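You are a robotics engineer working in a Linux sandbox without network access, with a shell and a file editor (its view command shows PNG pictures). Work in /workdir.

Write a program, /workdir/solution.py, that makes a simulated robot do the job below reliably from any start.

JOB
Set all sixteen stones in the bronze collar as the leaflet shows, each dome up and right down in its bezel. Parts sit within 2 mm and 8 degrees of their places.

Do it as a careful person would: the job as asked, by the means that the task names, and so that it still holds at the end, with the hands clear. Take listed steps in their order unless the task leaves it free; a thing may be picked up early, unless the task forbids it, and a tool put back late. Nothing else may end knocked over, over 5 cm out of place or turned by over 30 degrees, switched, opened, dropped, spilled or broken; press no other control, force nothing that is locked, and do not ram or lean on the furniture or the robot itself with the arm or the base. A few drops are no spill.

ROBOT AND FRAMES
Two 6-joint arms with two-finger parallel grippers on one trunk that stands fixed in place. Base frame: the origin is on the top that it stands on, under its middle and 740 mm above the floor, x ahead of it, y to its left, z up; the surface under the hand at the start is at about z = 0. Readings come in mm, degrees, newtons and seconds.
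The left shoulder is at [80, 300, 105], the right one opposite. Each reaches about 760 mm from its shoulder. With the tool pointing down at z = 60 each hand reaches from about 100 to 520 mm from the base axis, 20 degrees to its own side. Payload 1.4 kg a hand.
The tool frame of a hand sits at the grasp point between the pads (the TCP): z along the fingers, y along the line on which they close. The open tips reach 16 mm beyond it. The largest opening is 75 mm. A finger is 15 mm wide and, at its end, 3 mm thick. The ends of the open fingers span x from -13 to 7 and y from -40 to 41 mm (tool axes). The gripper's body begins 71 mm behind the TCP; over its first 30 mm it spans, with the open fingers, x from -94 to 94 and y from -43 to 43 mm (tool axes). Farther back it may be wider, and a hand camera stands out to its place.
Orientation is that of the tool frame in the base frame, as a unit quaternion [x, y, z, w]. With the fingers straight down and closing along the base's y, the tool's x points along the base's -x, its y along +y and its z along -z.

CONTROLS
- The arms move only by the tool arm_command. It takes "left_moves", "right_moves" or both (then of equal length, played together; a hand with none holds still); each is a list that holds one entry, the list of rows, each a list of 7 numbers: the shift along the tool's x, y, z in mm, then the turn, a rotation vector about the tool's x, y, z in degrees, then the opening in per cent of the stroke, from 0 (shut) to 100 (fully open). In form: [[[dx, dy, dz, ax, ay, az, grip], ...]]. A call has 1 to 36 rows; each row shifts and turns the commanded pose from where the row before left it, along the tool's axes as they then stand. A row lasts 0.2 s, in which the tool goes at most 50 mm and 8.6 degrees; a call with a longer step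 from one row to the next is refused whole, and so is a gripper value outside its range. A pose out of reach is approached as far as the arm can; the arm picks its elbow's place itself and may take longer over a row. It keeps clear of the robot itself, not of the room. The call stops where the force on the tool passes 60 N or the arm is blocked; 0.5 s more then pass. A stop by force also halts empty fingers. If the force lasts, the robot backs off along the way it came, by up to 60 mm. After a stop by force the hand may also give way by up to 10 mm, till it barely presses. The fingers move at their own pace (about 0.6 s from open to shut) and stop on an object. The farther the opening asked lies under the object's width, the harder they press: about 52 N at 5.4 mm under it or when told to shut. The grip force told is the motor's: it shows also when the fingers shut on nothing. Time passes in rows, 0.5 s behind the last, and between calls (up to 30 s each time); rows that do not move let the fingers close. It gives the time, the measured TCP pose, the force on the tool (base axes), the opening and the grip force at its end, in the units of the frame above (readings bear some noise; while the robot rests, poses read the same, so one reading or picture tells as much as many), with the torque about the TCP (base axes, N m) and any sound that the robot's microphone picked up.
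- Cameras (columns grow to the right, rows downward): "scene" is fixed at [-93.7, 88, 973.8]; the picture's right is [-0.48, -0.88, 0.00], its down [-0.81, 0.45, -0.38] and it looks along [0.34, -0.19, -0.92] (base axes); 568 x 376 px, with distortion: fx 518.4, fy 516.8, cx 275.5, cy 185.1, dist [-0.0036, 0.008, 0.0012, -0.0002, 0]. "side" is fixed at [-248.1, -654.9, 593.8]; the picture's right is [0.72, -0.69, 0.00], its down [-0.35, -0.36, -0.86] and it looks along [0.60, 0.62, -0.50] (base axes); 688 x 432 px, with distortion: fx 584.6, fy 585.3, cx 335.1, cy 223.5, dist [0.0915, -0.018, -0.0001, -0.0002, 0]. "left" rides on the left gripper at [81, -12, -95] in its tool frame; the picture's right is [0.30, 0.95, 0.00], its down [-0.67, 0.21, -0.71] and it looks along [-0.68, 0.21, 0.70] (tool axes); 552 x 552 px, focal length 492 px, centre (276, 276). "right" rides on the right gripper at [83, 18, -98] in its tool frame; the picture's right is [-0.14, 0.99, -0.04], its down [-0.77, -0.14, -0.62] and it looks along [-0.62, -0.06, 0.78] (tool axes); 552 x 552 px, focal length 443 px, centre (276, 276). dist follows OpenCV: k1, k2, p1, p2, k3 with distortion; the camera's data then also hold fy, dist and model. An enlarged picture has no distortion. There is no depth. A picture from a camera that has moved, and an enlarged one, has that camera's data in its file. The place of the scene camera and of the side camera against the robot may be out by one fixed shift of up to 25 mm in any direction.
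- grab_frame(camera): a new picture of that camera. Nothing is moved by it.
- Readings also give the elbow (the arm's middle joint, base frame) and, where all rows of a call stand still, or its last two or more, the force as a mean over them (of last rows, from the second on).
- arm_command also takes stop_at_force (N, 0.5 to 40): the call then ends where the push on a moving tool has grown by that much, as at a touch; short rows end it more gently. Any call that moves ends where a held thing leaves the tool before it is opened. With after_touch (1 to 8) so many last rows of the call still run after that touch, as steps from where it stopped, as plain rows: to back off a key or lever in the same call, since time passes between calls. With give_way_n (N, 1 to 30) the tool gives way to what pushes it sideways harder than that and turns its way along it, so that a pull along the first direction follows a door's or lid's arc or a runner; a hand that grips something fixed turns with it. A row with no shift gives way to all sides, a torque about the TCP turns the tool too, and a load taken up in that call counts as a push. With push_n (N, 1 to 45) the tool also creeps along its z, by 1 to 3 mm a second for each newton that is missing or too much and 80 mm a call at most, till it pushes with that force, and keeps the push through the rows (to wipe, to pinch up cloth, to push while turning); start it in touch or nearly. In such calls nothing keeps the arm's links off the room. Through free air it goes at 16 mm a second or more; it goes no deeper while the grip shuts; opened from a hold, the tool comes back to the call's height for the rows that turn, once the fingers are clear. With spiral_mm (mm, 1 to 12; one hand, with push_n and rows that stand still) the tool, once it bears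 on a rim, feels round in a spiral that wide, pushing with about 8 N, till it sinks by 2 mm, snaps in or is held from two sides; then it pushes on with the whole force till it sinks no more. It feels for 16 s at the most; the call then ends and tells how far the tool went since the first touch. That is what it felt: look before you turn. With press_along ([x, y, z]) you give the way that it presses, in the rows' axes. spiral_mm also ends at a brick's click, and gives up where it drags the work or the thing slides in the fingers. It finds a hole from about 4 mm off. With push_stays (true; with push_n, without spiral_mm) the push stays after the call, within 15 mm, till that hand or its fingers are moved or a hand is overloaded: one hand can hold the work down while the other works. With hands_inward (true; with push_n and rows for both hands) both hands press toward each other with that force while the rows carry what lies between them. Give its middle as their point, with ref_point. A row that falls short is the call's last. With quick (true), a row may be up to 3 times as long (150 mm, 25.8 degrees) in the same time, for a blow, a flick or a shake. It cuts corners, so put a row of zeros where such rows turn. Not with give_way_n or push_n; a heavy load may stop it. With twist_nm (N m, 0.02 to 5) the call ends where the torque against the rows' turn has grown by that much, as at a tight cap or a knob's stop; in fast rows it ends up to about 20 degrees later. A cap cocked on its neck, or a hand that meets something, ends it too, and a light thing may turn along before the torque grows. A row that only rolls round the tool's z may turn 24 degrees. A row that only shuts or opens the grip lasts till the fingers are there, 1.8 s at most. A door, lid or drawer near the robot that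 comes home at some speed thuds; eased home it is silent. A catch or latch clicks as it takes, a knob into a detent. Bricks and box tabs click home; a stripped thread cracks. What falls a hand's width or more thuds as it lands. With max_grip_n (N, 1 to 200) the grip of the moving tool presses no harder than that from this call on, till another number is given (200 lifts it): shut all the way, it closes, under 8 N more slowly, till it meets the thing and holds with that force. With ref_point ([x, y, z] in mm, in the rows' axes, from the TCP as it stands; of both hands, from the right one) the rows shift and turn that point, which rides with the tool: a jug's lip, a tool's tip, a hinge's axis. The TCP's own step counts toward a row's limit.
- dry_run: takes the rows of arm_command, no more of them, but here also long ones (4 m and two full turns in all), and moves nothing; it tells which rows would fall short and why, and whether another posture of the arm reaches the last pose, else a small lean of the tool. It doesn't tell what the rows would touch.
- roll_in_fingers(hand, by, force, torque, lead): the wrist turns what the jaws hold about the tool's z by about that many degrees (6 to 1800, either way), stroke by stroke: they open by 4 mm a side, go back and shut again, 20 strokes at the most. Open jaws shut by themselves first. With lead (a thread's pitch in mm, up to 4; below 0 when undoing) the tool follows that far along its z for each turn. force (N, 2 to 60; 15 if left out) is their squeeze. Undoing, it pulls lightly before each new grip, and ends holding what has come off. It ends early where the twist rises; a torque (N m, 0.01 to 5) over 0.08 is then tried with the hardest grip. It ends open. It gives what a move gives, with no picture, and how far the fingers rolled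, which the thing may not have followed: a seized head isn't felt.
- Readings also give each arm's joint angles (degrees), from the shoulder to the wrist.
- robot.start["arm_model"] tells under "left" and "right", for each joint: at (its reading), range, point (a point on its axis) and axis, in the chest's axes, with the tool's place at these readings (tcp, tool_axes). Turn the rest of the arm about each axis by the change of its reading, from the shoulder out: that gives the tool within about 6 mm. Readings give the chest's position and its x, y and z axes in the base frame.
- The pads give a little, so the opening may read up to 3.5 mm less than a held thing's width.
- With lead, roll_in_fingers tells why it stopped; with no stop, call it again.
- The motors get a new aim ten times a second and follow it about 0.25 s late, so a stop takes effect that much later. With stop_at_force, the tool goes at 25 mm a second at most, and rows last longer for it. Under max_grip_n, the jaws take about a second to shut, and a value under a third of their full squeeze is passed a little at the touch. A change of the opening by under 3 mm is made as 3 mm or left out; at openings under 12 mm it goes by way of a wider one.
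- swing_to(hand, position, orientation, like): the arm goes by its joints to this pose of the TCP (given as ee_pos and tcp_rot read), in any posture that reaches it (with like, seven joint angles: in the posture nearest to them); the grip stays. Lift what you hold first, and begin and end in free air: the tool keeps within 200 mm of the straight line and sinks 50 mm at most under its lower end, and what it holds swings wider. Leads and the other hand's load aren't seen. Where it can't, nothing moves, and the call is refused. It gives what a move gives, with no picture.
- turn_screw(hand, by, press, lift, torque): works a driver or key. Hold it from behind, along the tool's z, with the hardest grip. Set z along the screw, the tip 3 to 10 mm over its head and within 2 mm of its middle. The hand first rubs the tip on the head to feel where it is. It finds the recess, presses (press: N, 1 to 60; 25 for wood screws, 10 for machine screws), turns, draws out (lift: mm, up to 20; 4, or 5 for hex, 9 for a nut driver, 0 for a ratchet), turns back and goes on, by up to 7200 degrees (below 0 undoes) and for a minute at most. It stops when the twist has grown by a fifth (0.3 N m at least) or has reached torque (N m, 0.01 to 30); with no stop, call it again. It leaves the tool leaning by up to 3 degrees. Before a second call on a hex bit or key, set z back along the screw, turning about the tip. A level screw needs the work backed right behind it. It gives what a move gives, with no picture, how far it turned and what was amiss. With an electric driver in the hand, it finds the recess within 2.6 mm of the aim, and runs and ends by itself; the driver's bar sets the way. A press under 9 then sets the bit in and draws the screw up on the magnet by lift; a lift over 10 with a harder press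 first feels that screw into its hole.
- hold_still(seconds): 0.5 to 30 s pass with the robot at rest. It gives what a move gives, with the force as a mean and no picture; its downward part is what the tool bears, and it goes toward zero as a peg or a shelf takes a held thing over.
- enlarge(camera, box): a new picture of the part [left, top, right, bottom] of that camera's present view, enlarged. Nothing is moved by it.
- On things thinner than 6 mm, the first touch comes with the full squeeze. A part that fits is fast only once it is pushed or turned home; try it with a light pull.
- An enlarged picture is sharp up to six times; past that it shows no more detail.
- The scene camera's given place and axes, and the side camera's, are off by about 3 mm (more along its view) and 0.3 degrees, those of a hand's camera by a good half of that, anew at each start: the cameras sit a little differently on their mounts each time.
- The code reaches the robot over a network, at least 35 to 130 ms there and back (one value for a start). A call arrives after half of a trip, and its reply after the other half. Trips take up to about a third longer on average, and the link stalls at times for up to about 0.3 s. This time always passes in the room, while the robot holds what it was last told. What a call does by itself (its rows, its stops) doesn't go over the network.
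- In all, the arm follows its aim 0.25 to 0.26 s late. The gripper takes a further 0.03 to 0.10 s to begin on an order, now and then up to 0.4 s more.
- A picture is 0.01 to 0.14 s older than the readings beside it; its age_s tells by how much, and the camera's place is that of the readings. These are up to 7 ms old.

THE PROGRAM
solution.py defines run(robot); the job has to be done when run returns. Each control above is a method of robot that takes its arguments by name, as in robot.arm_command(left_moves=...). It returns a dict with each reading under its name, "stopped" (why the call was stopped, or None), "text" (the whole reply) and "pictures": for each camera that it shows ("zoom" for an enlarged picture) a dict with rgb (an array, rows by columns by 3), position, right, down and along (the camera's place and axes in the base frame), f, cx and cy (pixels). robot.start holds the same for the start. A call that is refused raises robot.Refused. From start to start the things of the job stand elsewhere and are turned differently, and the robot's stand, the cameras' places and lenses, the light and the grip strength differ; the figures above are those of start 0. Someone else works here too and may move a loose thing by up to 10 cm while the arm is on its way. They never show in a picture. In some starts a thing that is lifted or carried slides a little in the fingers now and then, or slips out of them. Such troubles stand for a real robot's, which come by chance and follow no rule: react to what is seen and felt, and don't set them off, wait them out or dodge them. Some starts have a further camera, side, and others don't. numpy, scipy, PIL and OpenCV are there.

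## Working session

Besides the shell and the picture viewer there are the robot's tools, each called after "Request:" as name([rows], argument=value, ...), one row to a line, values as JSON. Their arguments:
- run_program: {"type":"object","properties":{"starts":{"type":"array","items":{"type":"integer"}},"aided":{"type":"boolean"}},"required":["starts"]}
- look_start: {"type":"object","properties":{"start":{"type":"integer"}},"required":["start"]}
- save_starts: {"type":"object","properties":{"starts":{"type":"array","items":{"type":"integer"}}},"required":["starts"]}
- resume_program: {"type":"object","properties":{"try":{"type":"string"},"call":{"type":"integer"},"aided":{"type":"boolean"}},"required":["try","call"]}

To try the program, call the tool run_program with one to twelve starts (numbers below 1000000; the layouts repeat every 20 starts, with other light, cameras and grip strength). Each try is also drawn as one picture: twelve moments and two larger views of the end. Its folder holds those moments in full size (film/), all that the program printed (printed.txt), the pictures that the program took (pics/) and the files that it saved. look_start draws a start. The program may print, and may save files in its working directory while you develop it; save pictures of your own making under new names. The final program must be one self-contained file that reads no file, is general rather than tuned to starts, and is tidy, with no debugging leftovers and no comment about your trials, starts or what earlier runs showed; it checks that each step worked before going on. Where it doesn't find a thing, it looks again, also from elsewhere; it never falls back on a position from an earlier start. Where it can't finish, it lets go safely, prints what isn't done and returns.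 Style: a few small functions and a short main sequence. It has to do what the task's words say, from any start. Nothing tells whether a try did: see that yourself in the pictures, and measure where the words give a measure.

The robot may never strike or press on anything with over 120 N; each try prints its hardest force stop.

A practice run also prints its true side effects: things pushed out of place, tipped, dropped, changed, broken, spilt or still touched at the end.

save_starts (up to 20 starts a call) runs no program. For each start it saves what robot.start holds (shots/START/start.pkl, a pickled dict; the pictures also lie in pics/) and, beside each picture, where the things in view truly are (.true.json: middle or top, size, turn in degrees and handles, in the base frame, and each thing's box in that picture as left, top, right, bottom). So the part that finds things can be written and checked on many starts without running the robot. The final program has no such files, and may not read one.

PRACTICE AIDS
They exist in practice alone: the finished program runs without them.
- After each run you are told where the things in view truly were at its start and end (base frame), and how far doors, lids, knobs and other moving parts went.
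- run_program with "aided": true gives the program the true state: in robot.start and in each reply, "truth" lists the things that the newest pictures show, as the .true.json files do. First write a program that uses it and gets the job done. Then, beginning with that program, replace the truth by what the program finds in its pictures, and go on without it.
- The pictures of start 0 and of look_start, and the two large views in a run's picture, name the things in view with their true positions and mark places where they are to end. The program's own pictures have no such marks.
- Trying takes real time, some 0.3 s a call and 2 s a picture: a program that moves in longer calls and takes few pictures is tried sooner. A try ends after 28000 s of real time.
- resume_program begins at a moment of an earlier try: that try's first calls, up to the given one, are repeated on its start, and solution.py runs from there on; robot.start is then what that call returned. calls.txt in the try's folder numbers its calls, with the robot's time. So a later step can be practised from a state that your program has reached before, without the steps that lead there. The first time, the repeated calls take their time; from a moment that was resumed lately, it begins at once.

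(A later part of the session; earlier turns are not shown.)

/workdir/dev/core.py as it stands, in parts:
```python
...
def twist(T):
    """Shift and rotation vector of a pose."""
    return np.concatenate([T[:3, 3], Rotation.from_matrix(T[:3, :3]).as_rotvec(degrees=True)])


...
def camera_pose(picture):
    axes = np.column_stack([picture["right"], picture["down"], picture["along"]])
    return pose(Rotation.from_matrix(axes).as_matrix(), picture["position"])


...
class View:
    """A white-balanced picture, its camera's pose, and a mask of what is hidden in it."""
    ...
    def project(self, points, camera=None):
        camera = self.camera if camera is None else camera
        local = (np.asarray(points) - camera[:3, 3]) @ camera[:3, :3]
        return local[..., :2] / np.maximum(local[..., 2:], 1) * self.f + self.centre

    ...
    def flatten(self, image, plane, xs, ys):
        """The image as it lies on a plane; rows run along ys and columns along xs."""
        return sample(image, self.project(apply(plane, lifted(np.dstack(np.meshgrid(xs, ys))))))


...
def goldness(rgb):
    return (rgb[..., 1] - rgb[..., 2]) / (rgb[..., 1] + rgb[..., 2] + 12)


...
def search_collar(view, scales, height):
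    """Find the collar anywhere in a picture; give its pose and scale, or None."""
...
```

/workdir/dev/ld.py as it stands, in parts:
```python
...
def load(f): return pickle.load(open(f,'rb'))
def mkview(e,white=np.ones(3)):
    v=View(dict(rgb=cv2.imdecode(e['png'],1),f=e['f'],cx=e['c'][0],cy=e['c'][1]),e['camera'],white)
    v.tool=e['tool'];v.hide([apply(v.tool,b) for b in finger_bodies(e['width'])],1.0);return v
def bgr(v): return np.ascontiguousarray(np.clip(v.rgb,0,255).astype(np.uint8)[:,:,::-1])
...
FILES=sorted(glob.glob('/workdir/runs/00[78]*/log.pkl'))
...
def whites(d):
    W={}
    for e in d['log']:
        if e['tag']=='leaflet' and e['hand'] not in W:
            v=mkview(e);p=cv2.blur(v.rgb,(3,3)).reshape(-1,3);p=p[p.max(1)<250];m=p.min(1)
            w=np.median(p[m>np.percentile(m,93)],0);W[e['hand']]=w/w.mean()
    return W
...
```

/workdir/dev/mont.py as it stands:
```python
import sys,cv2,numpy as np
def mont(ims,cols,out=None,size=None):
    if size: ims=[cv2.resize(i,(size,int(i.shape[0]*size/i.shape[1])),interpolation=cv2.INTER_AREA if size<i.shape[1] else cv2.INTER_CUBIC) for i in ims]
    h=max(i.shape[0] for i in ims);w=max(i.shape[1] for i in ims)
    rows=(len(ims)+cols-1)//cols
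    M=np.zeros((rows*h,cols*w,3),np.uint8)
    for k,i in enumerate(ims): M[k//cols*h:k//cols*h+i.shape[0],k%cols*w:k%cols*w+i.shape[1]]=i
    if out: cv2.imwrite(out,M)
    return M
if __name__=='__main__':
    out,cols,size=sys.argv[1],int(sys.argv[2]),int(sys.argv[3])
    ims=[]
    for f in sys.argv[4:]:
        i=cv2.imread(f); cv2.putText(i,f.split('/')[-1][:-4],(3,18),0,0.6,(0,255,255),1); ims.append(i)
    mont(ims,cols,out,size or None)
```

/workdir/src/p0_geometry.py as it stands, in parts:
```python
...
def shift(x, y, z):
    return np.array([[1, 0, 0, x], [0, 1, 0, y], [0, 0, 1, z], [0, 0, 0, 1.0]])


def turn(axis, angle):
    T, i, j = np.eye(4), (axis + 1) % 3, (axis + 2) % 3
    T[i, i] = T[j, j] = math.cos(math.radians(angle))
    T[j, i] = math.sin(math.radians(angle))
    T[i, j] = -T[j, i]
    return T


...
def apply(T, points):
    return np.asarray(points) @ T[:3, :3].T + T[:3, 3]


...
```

View /workdir/runs/009_start2/sets.png

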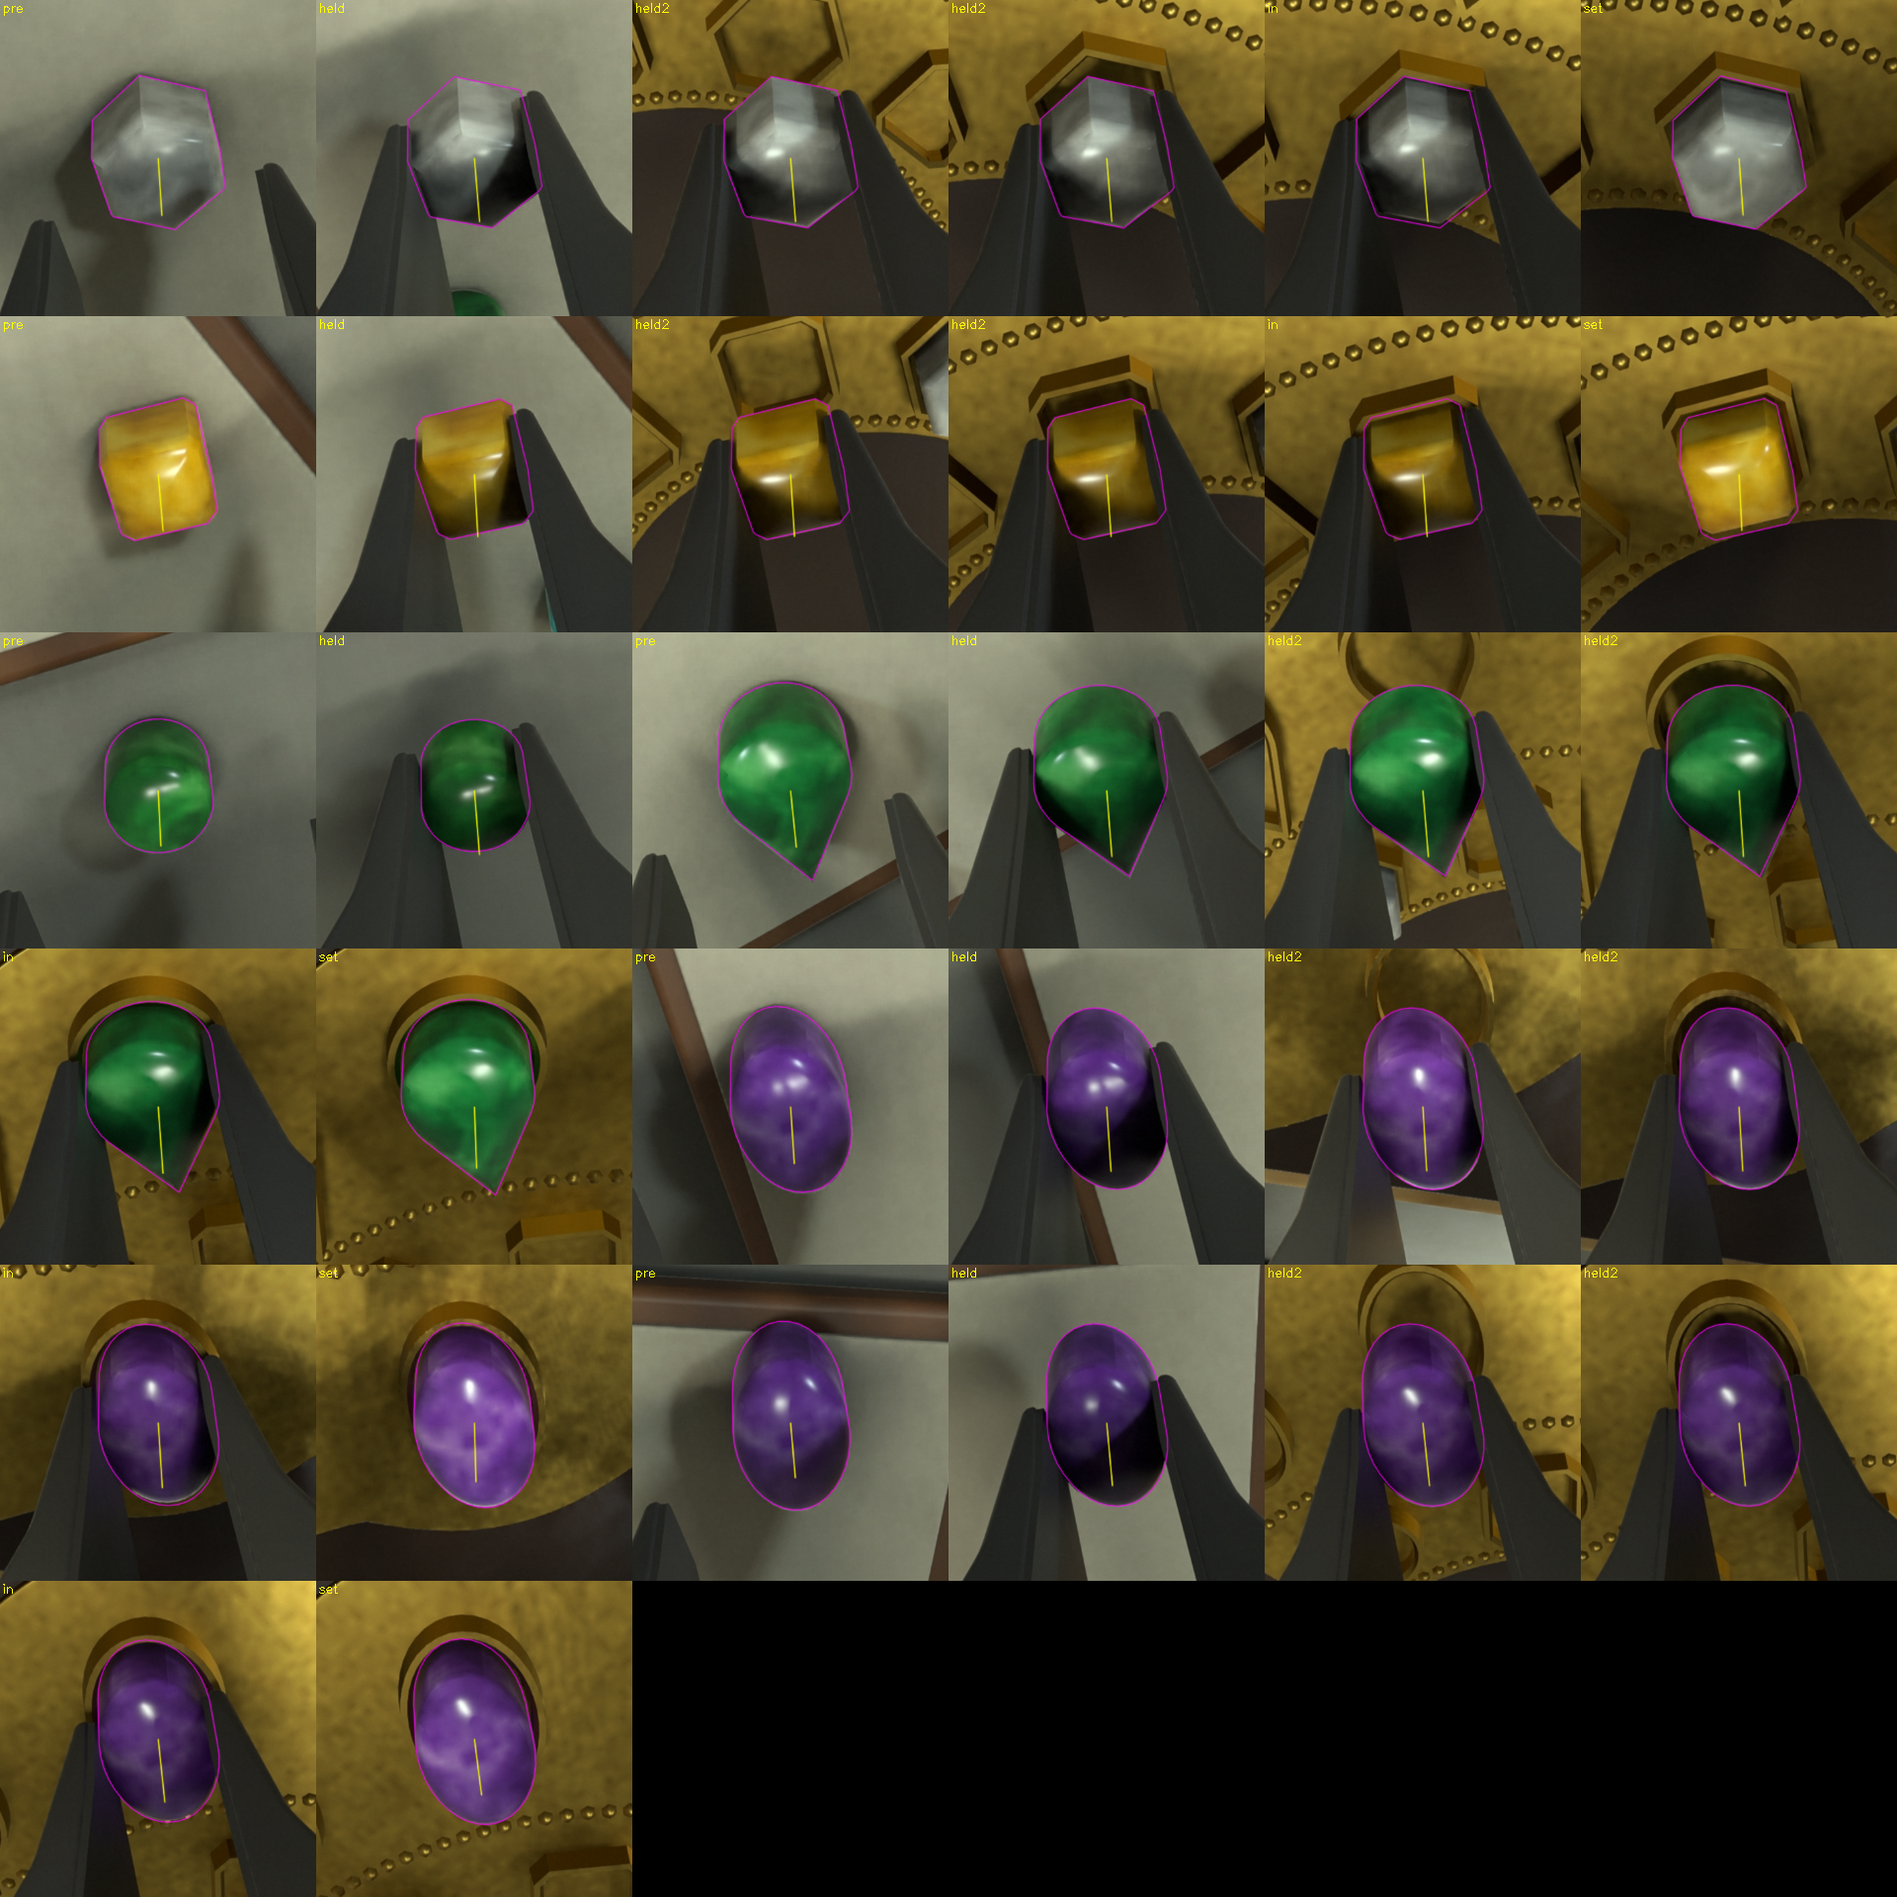

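```bash
cd /workdir && python dev/mont.py out/m.png 4 300 runs/009_start4/pics/0{05,07,10,12,15,20,25,32}_zoom.png; grep -E "^(in0|in-1.5|collar|open)" runs/009_start2/log.txt | tail -18| sed 's/  */ /g' | cut -c1-120; cat runs/009_start4/pics/005_zoom.json
```

```text
collar 213 0.98 [ 1.58 -0.82 0.12] [-0. 0.09 -0.15]
collar 204 1.0 [0.54 0.05 0.25] [-0.09 0.07 -0.02]
collar 197 1.03 [ 0.12 -0.07 0.17] [-0.2 -0. -0.1]
in0 [ 0.67 -0.27 0.87] [-0.1 0.16 0.05] F [-0.5, 0.7, 0.9] 17.0 21.5 None 223.7
in-1.5 [ 0.72 -0.48 -0.39] [0.12 0.12 0.12] F [-1.4, -2.6, 0.7] 17.0 21.7 None 224.6
open [ 0.25 -0.04 -0.98] [ 0.06 -0.21 -0.1 ] F [1.1, -0.6, 1.3] 23.0 0.0 None 226.1
collar 113 1.01 [1.19 0.36 0.64] [-0.34 0.31 -0.02]
collar 110 1.02 [0.8 0.87 0.75] [-0.55 0.3 0.03]
collar 108 1.03 [0.72 0.59 0.54] [-0.49 0.27 0.03]
in0 [ 0.81 -0.2 1.42] [ 0.02 0.09 -0.13] F [1.2, 3.4, 2.4] 15.0 22.2 None 281.7
in-1.5 [ 0.56 -0.19 1.45] [0.19 0.37 0.23] F [2.1, 1.5, 3.3] 15.0 22.8 None 282.6
open [1.77 0.81 1.57] [0.89 0.19 0.22] F [1.3, 1.6, 3.3] 21.0 0.3 None 283.9
collar 144 1.0 [ 0.98 -0.19 0.49] [0.13 0.18 0.01]
collar 140 0.99 [ 0.84 -0.54 0.23] [ 0.07 0.05 -0.07]
collar 135 0.99 [ 0.9 -0.47 0.22] [ 0.08 0.16 -0.05]
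in0 [-0.07 -0.09 1.09] [-0.09 -0.23 -0.05] F [0.7, 0.3, 2.7] 15.0 22.9 None 317.1
in-1.5 [ 0.04 -0.07 1.19] [-0.09 -0.23 -0.1 ] F [1.3, 1.3, 2.9] 15.0 23.5 None 318.0
open [-0.19 -0.59 -0.36] [-0.13 0.28 -0.02] F [-0.1, -0.7, 1.0] 21.0 0.1 None 319.5
{"position": [171.2, 76.7, 420.5], "right": [-0.9569, 0.0094, -0.2903], "down": [0.0076, 0.9999, 0.0069], "along": [0.2903, 0.0044, -0.9569], "f": 472.3, "cx": 276.0, "cy": 276.0, "age_s": 0.037}
```

View /workdir/out/m.png

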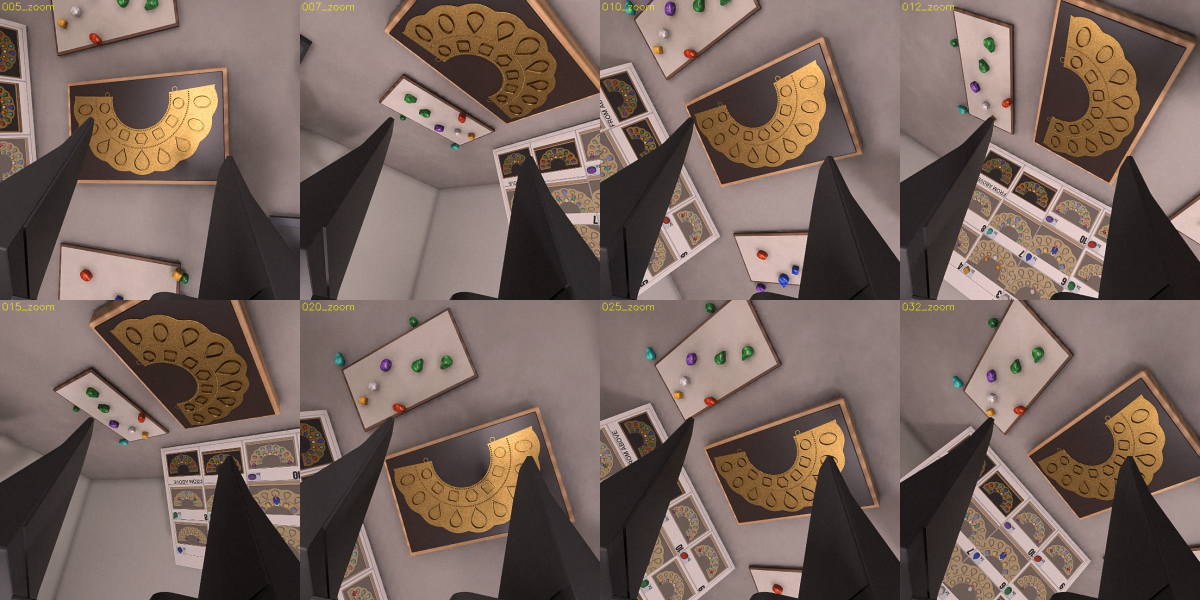

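```bash
cd /workdir && cat >> dev/ld.py <<'E'
import json
def picview(p,white=np.ones(3)):
    j=json.load(open(p[:-4]+'.json'));j['rgb']=cv2.imread(p)[:,:,::-1];return View(j,camera_pose(j),white)
E
cat > dev/t15.py <<'E'
from ld import *
import core
for n in ('005','010','012'):
    v=picview(f'runs/009_start4/pics/{n}_zoom.png');g=goldness(v.rgb)
    print(np.histogram(g,np.arange(-.1,.7,.05))[0]//100)
    o=track_collar
    def tc(*a):
        r=o(*a);print(twist(a[1])[[0,1,5]],a[2],r[1],round(r[2],2),end=' | ');return r
    core.track_collar=tc;search_collar(v,(.9,1,1.1),30);print();core.track_collar=o
E
python dev/t15.py
```

```text
[   3  366 2205   89   72   41  128   98   12    6    3    2    1    1    1]
[ 128.  240. -129.] 1.1 0 0.0 | [124. -76. -59.] 1.1 0 0.0 | [ 128.  244. -136.] 1.1 0 0.0 | [ 128.  240. -122.] 1.1 0 0.0 | [ 128.  248. -143.] 1.1 0 0.0 | [128. -80. -52.] 1.1 0 0.0 | [ 120.  236. -115.] 1.1 0 0.0 | [128. -88. -38.] 1.1 0 0.0 | 
[   3  309 2210  119   97   37   92  119   13    5    3    2    1    1    2]
[128. -16. -73.] 1.1 0 0.0 | [132. -24. -59.] 1.1 0 0.0 | [ 516. -228.    7.] 1.1 0 0.0 | [ 516. -228.   14.] 1.1 0 0.0 | [120. -12. -80.] 1.1 0 0.0 | [ 512. -228.    0.] 1.1 0 0.0 | [132. -24. -66.] 1.1 0 0.0 | [132. -36. -52.] 1.1 0 0.0 | 
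[   3  238 2090  191  190   40   82  146   17    7    4    3    3    3    4]
[ 184.   92. -115.] 1.1 0 0.0 | [ 184.   96. -122.] 1.1 0 0.0 | [ 184.   88. -108.] 1.1 0 0.0 | [168.  76. -94.] 1.1 0 0.0 | [ 180.   84. -101.] 1.1 0 0.0 | [ 180.  108. -129.] 1.1 0 0.0 | [ 176.   88. -108.] 1 0 0.0 | [ 180.   92. -115.] 1 0 0.0 | 
```

```bash
cd /workdir && cat > dev/t16.py <<'E'
from ld import *
ims=[]
for f in (FILES[2],FILES[7]):
  d=load(f);W=whites(d)
  for e in d['log']:
    if e['tag']=='survey': ims.append(bgr(mkview(e,W[e['hand']])))
mont(ims,4,'out/m.png',400)
E
python dev/t16.py
```

```text
(no output)
```

View /workdir/out/m.png

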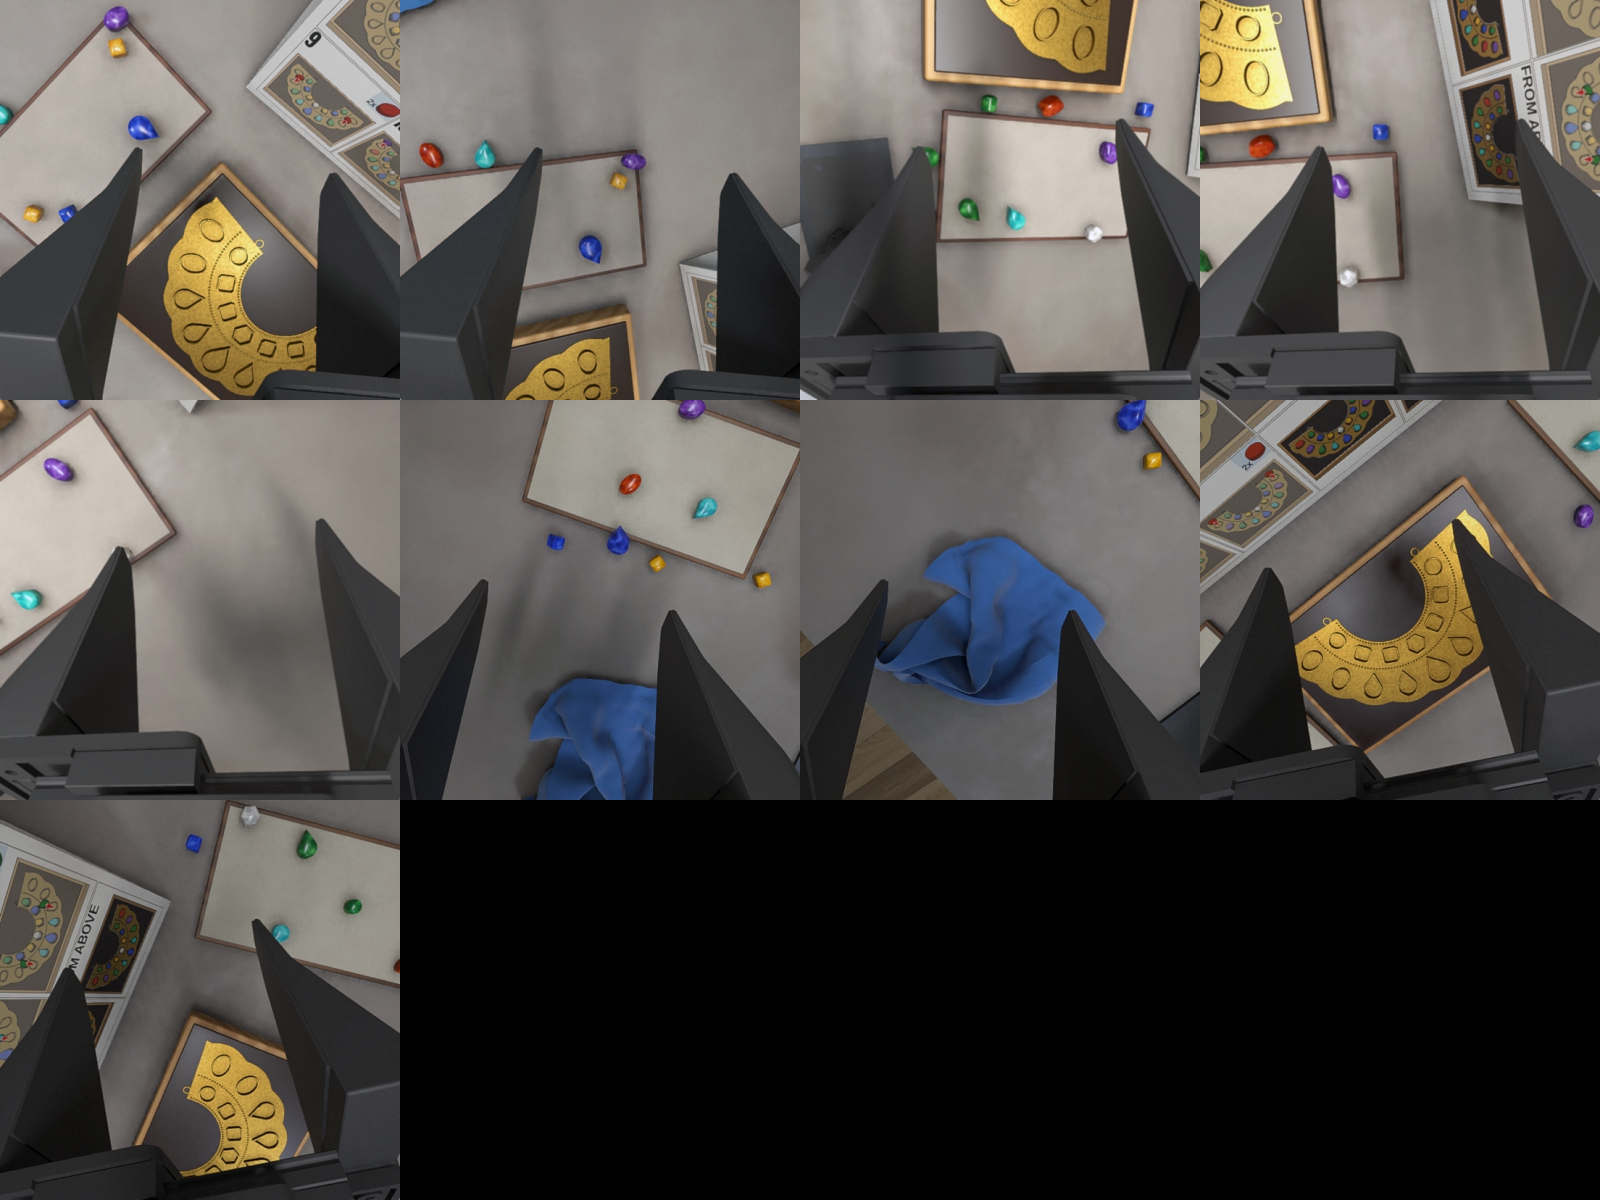

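```bash
cd /workdir && cat > dev/t16.py <<'E'
from ld import *
ims=[]
for f in (FILES[1],FILES[2],FILES[7]):
  d=load(f);W=whites(d)
  for e in d['log']:
    if e['tag']=='leaflet' and e['hand']=='right': ims.append(bgr(mkview(e,W[e['hand']])))
mont(ims,3,'out/m.png')
E
python dev/t16.py
```

```text
(no output)
```

View /workdir/out/m.png

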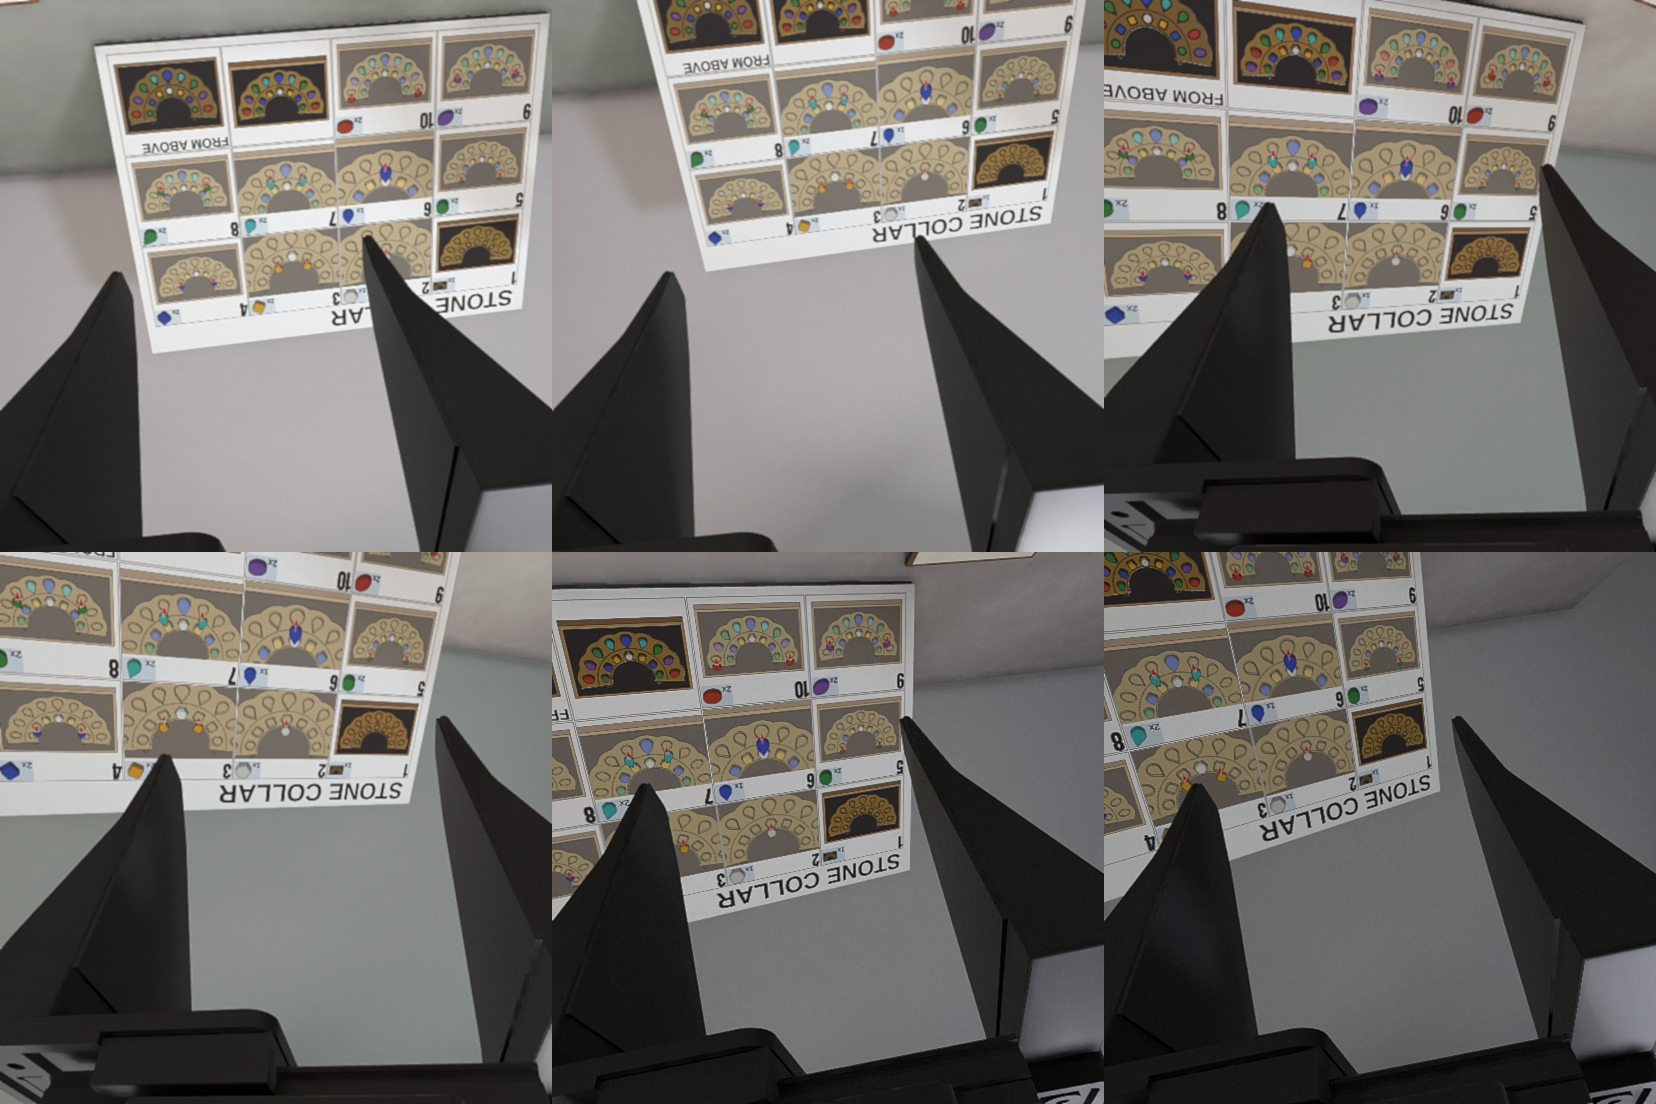

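```bash
cd /workdir && cat > dev/t17.py <<'E'
from ld import *
from scipy.optimize import least_squares
d=load(FILES[1]);W=whites(d)
v=[mkview(e,W[e['hand']]) for e in d['log'] if e['tag']=='leaflet' and e['hand']=='right'][0]
s=d['scale']*1.0093;zt=d['collar'][2,3]-31*s
def pl(x): return shift(x[0],x[1],zt+2)@turn(Z,x[2]-90)@turn(X,90-x[3])
uv=np.array([(95,46),(550,14),(521,308),(153,353)])
o=least_squares(lambda x:(v.project(apply(pl(x),[(x[4]/2,0,0),(-x[4]/2,0,0),(-x[4]/2,x[5],0),(x[4]/2,x[5],0)]))-uv).ravel(),[480,0,0,30,420,300])
print(o.x,o.fun,s)
x=o.x
im=v.flatten(v.rgb,pl(x),np.linspace(-.55,.55,1101)*x[4],np.linspace(.8,-.05,851)*x[4])
cv2.imwrite('out/m.png',im[:,:,::-1].clip(0,255).astype(np.uint8))
E
python dev/t17.py
```

```text
[449.29  25.68   7.35  30.1  421.41 301.69] [ 0.18  0.15  0.06 -0.19  0.03  0.95 -0.31 -0.86] 1.064217002647382
```

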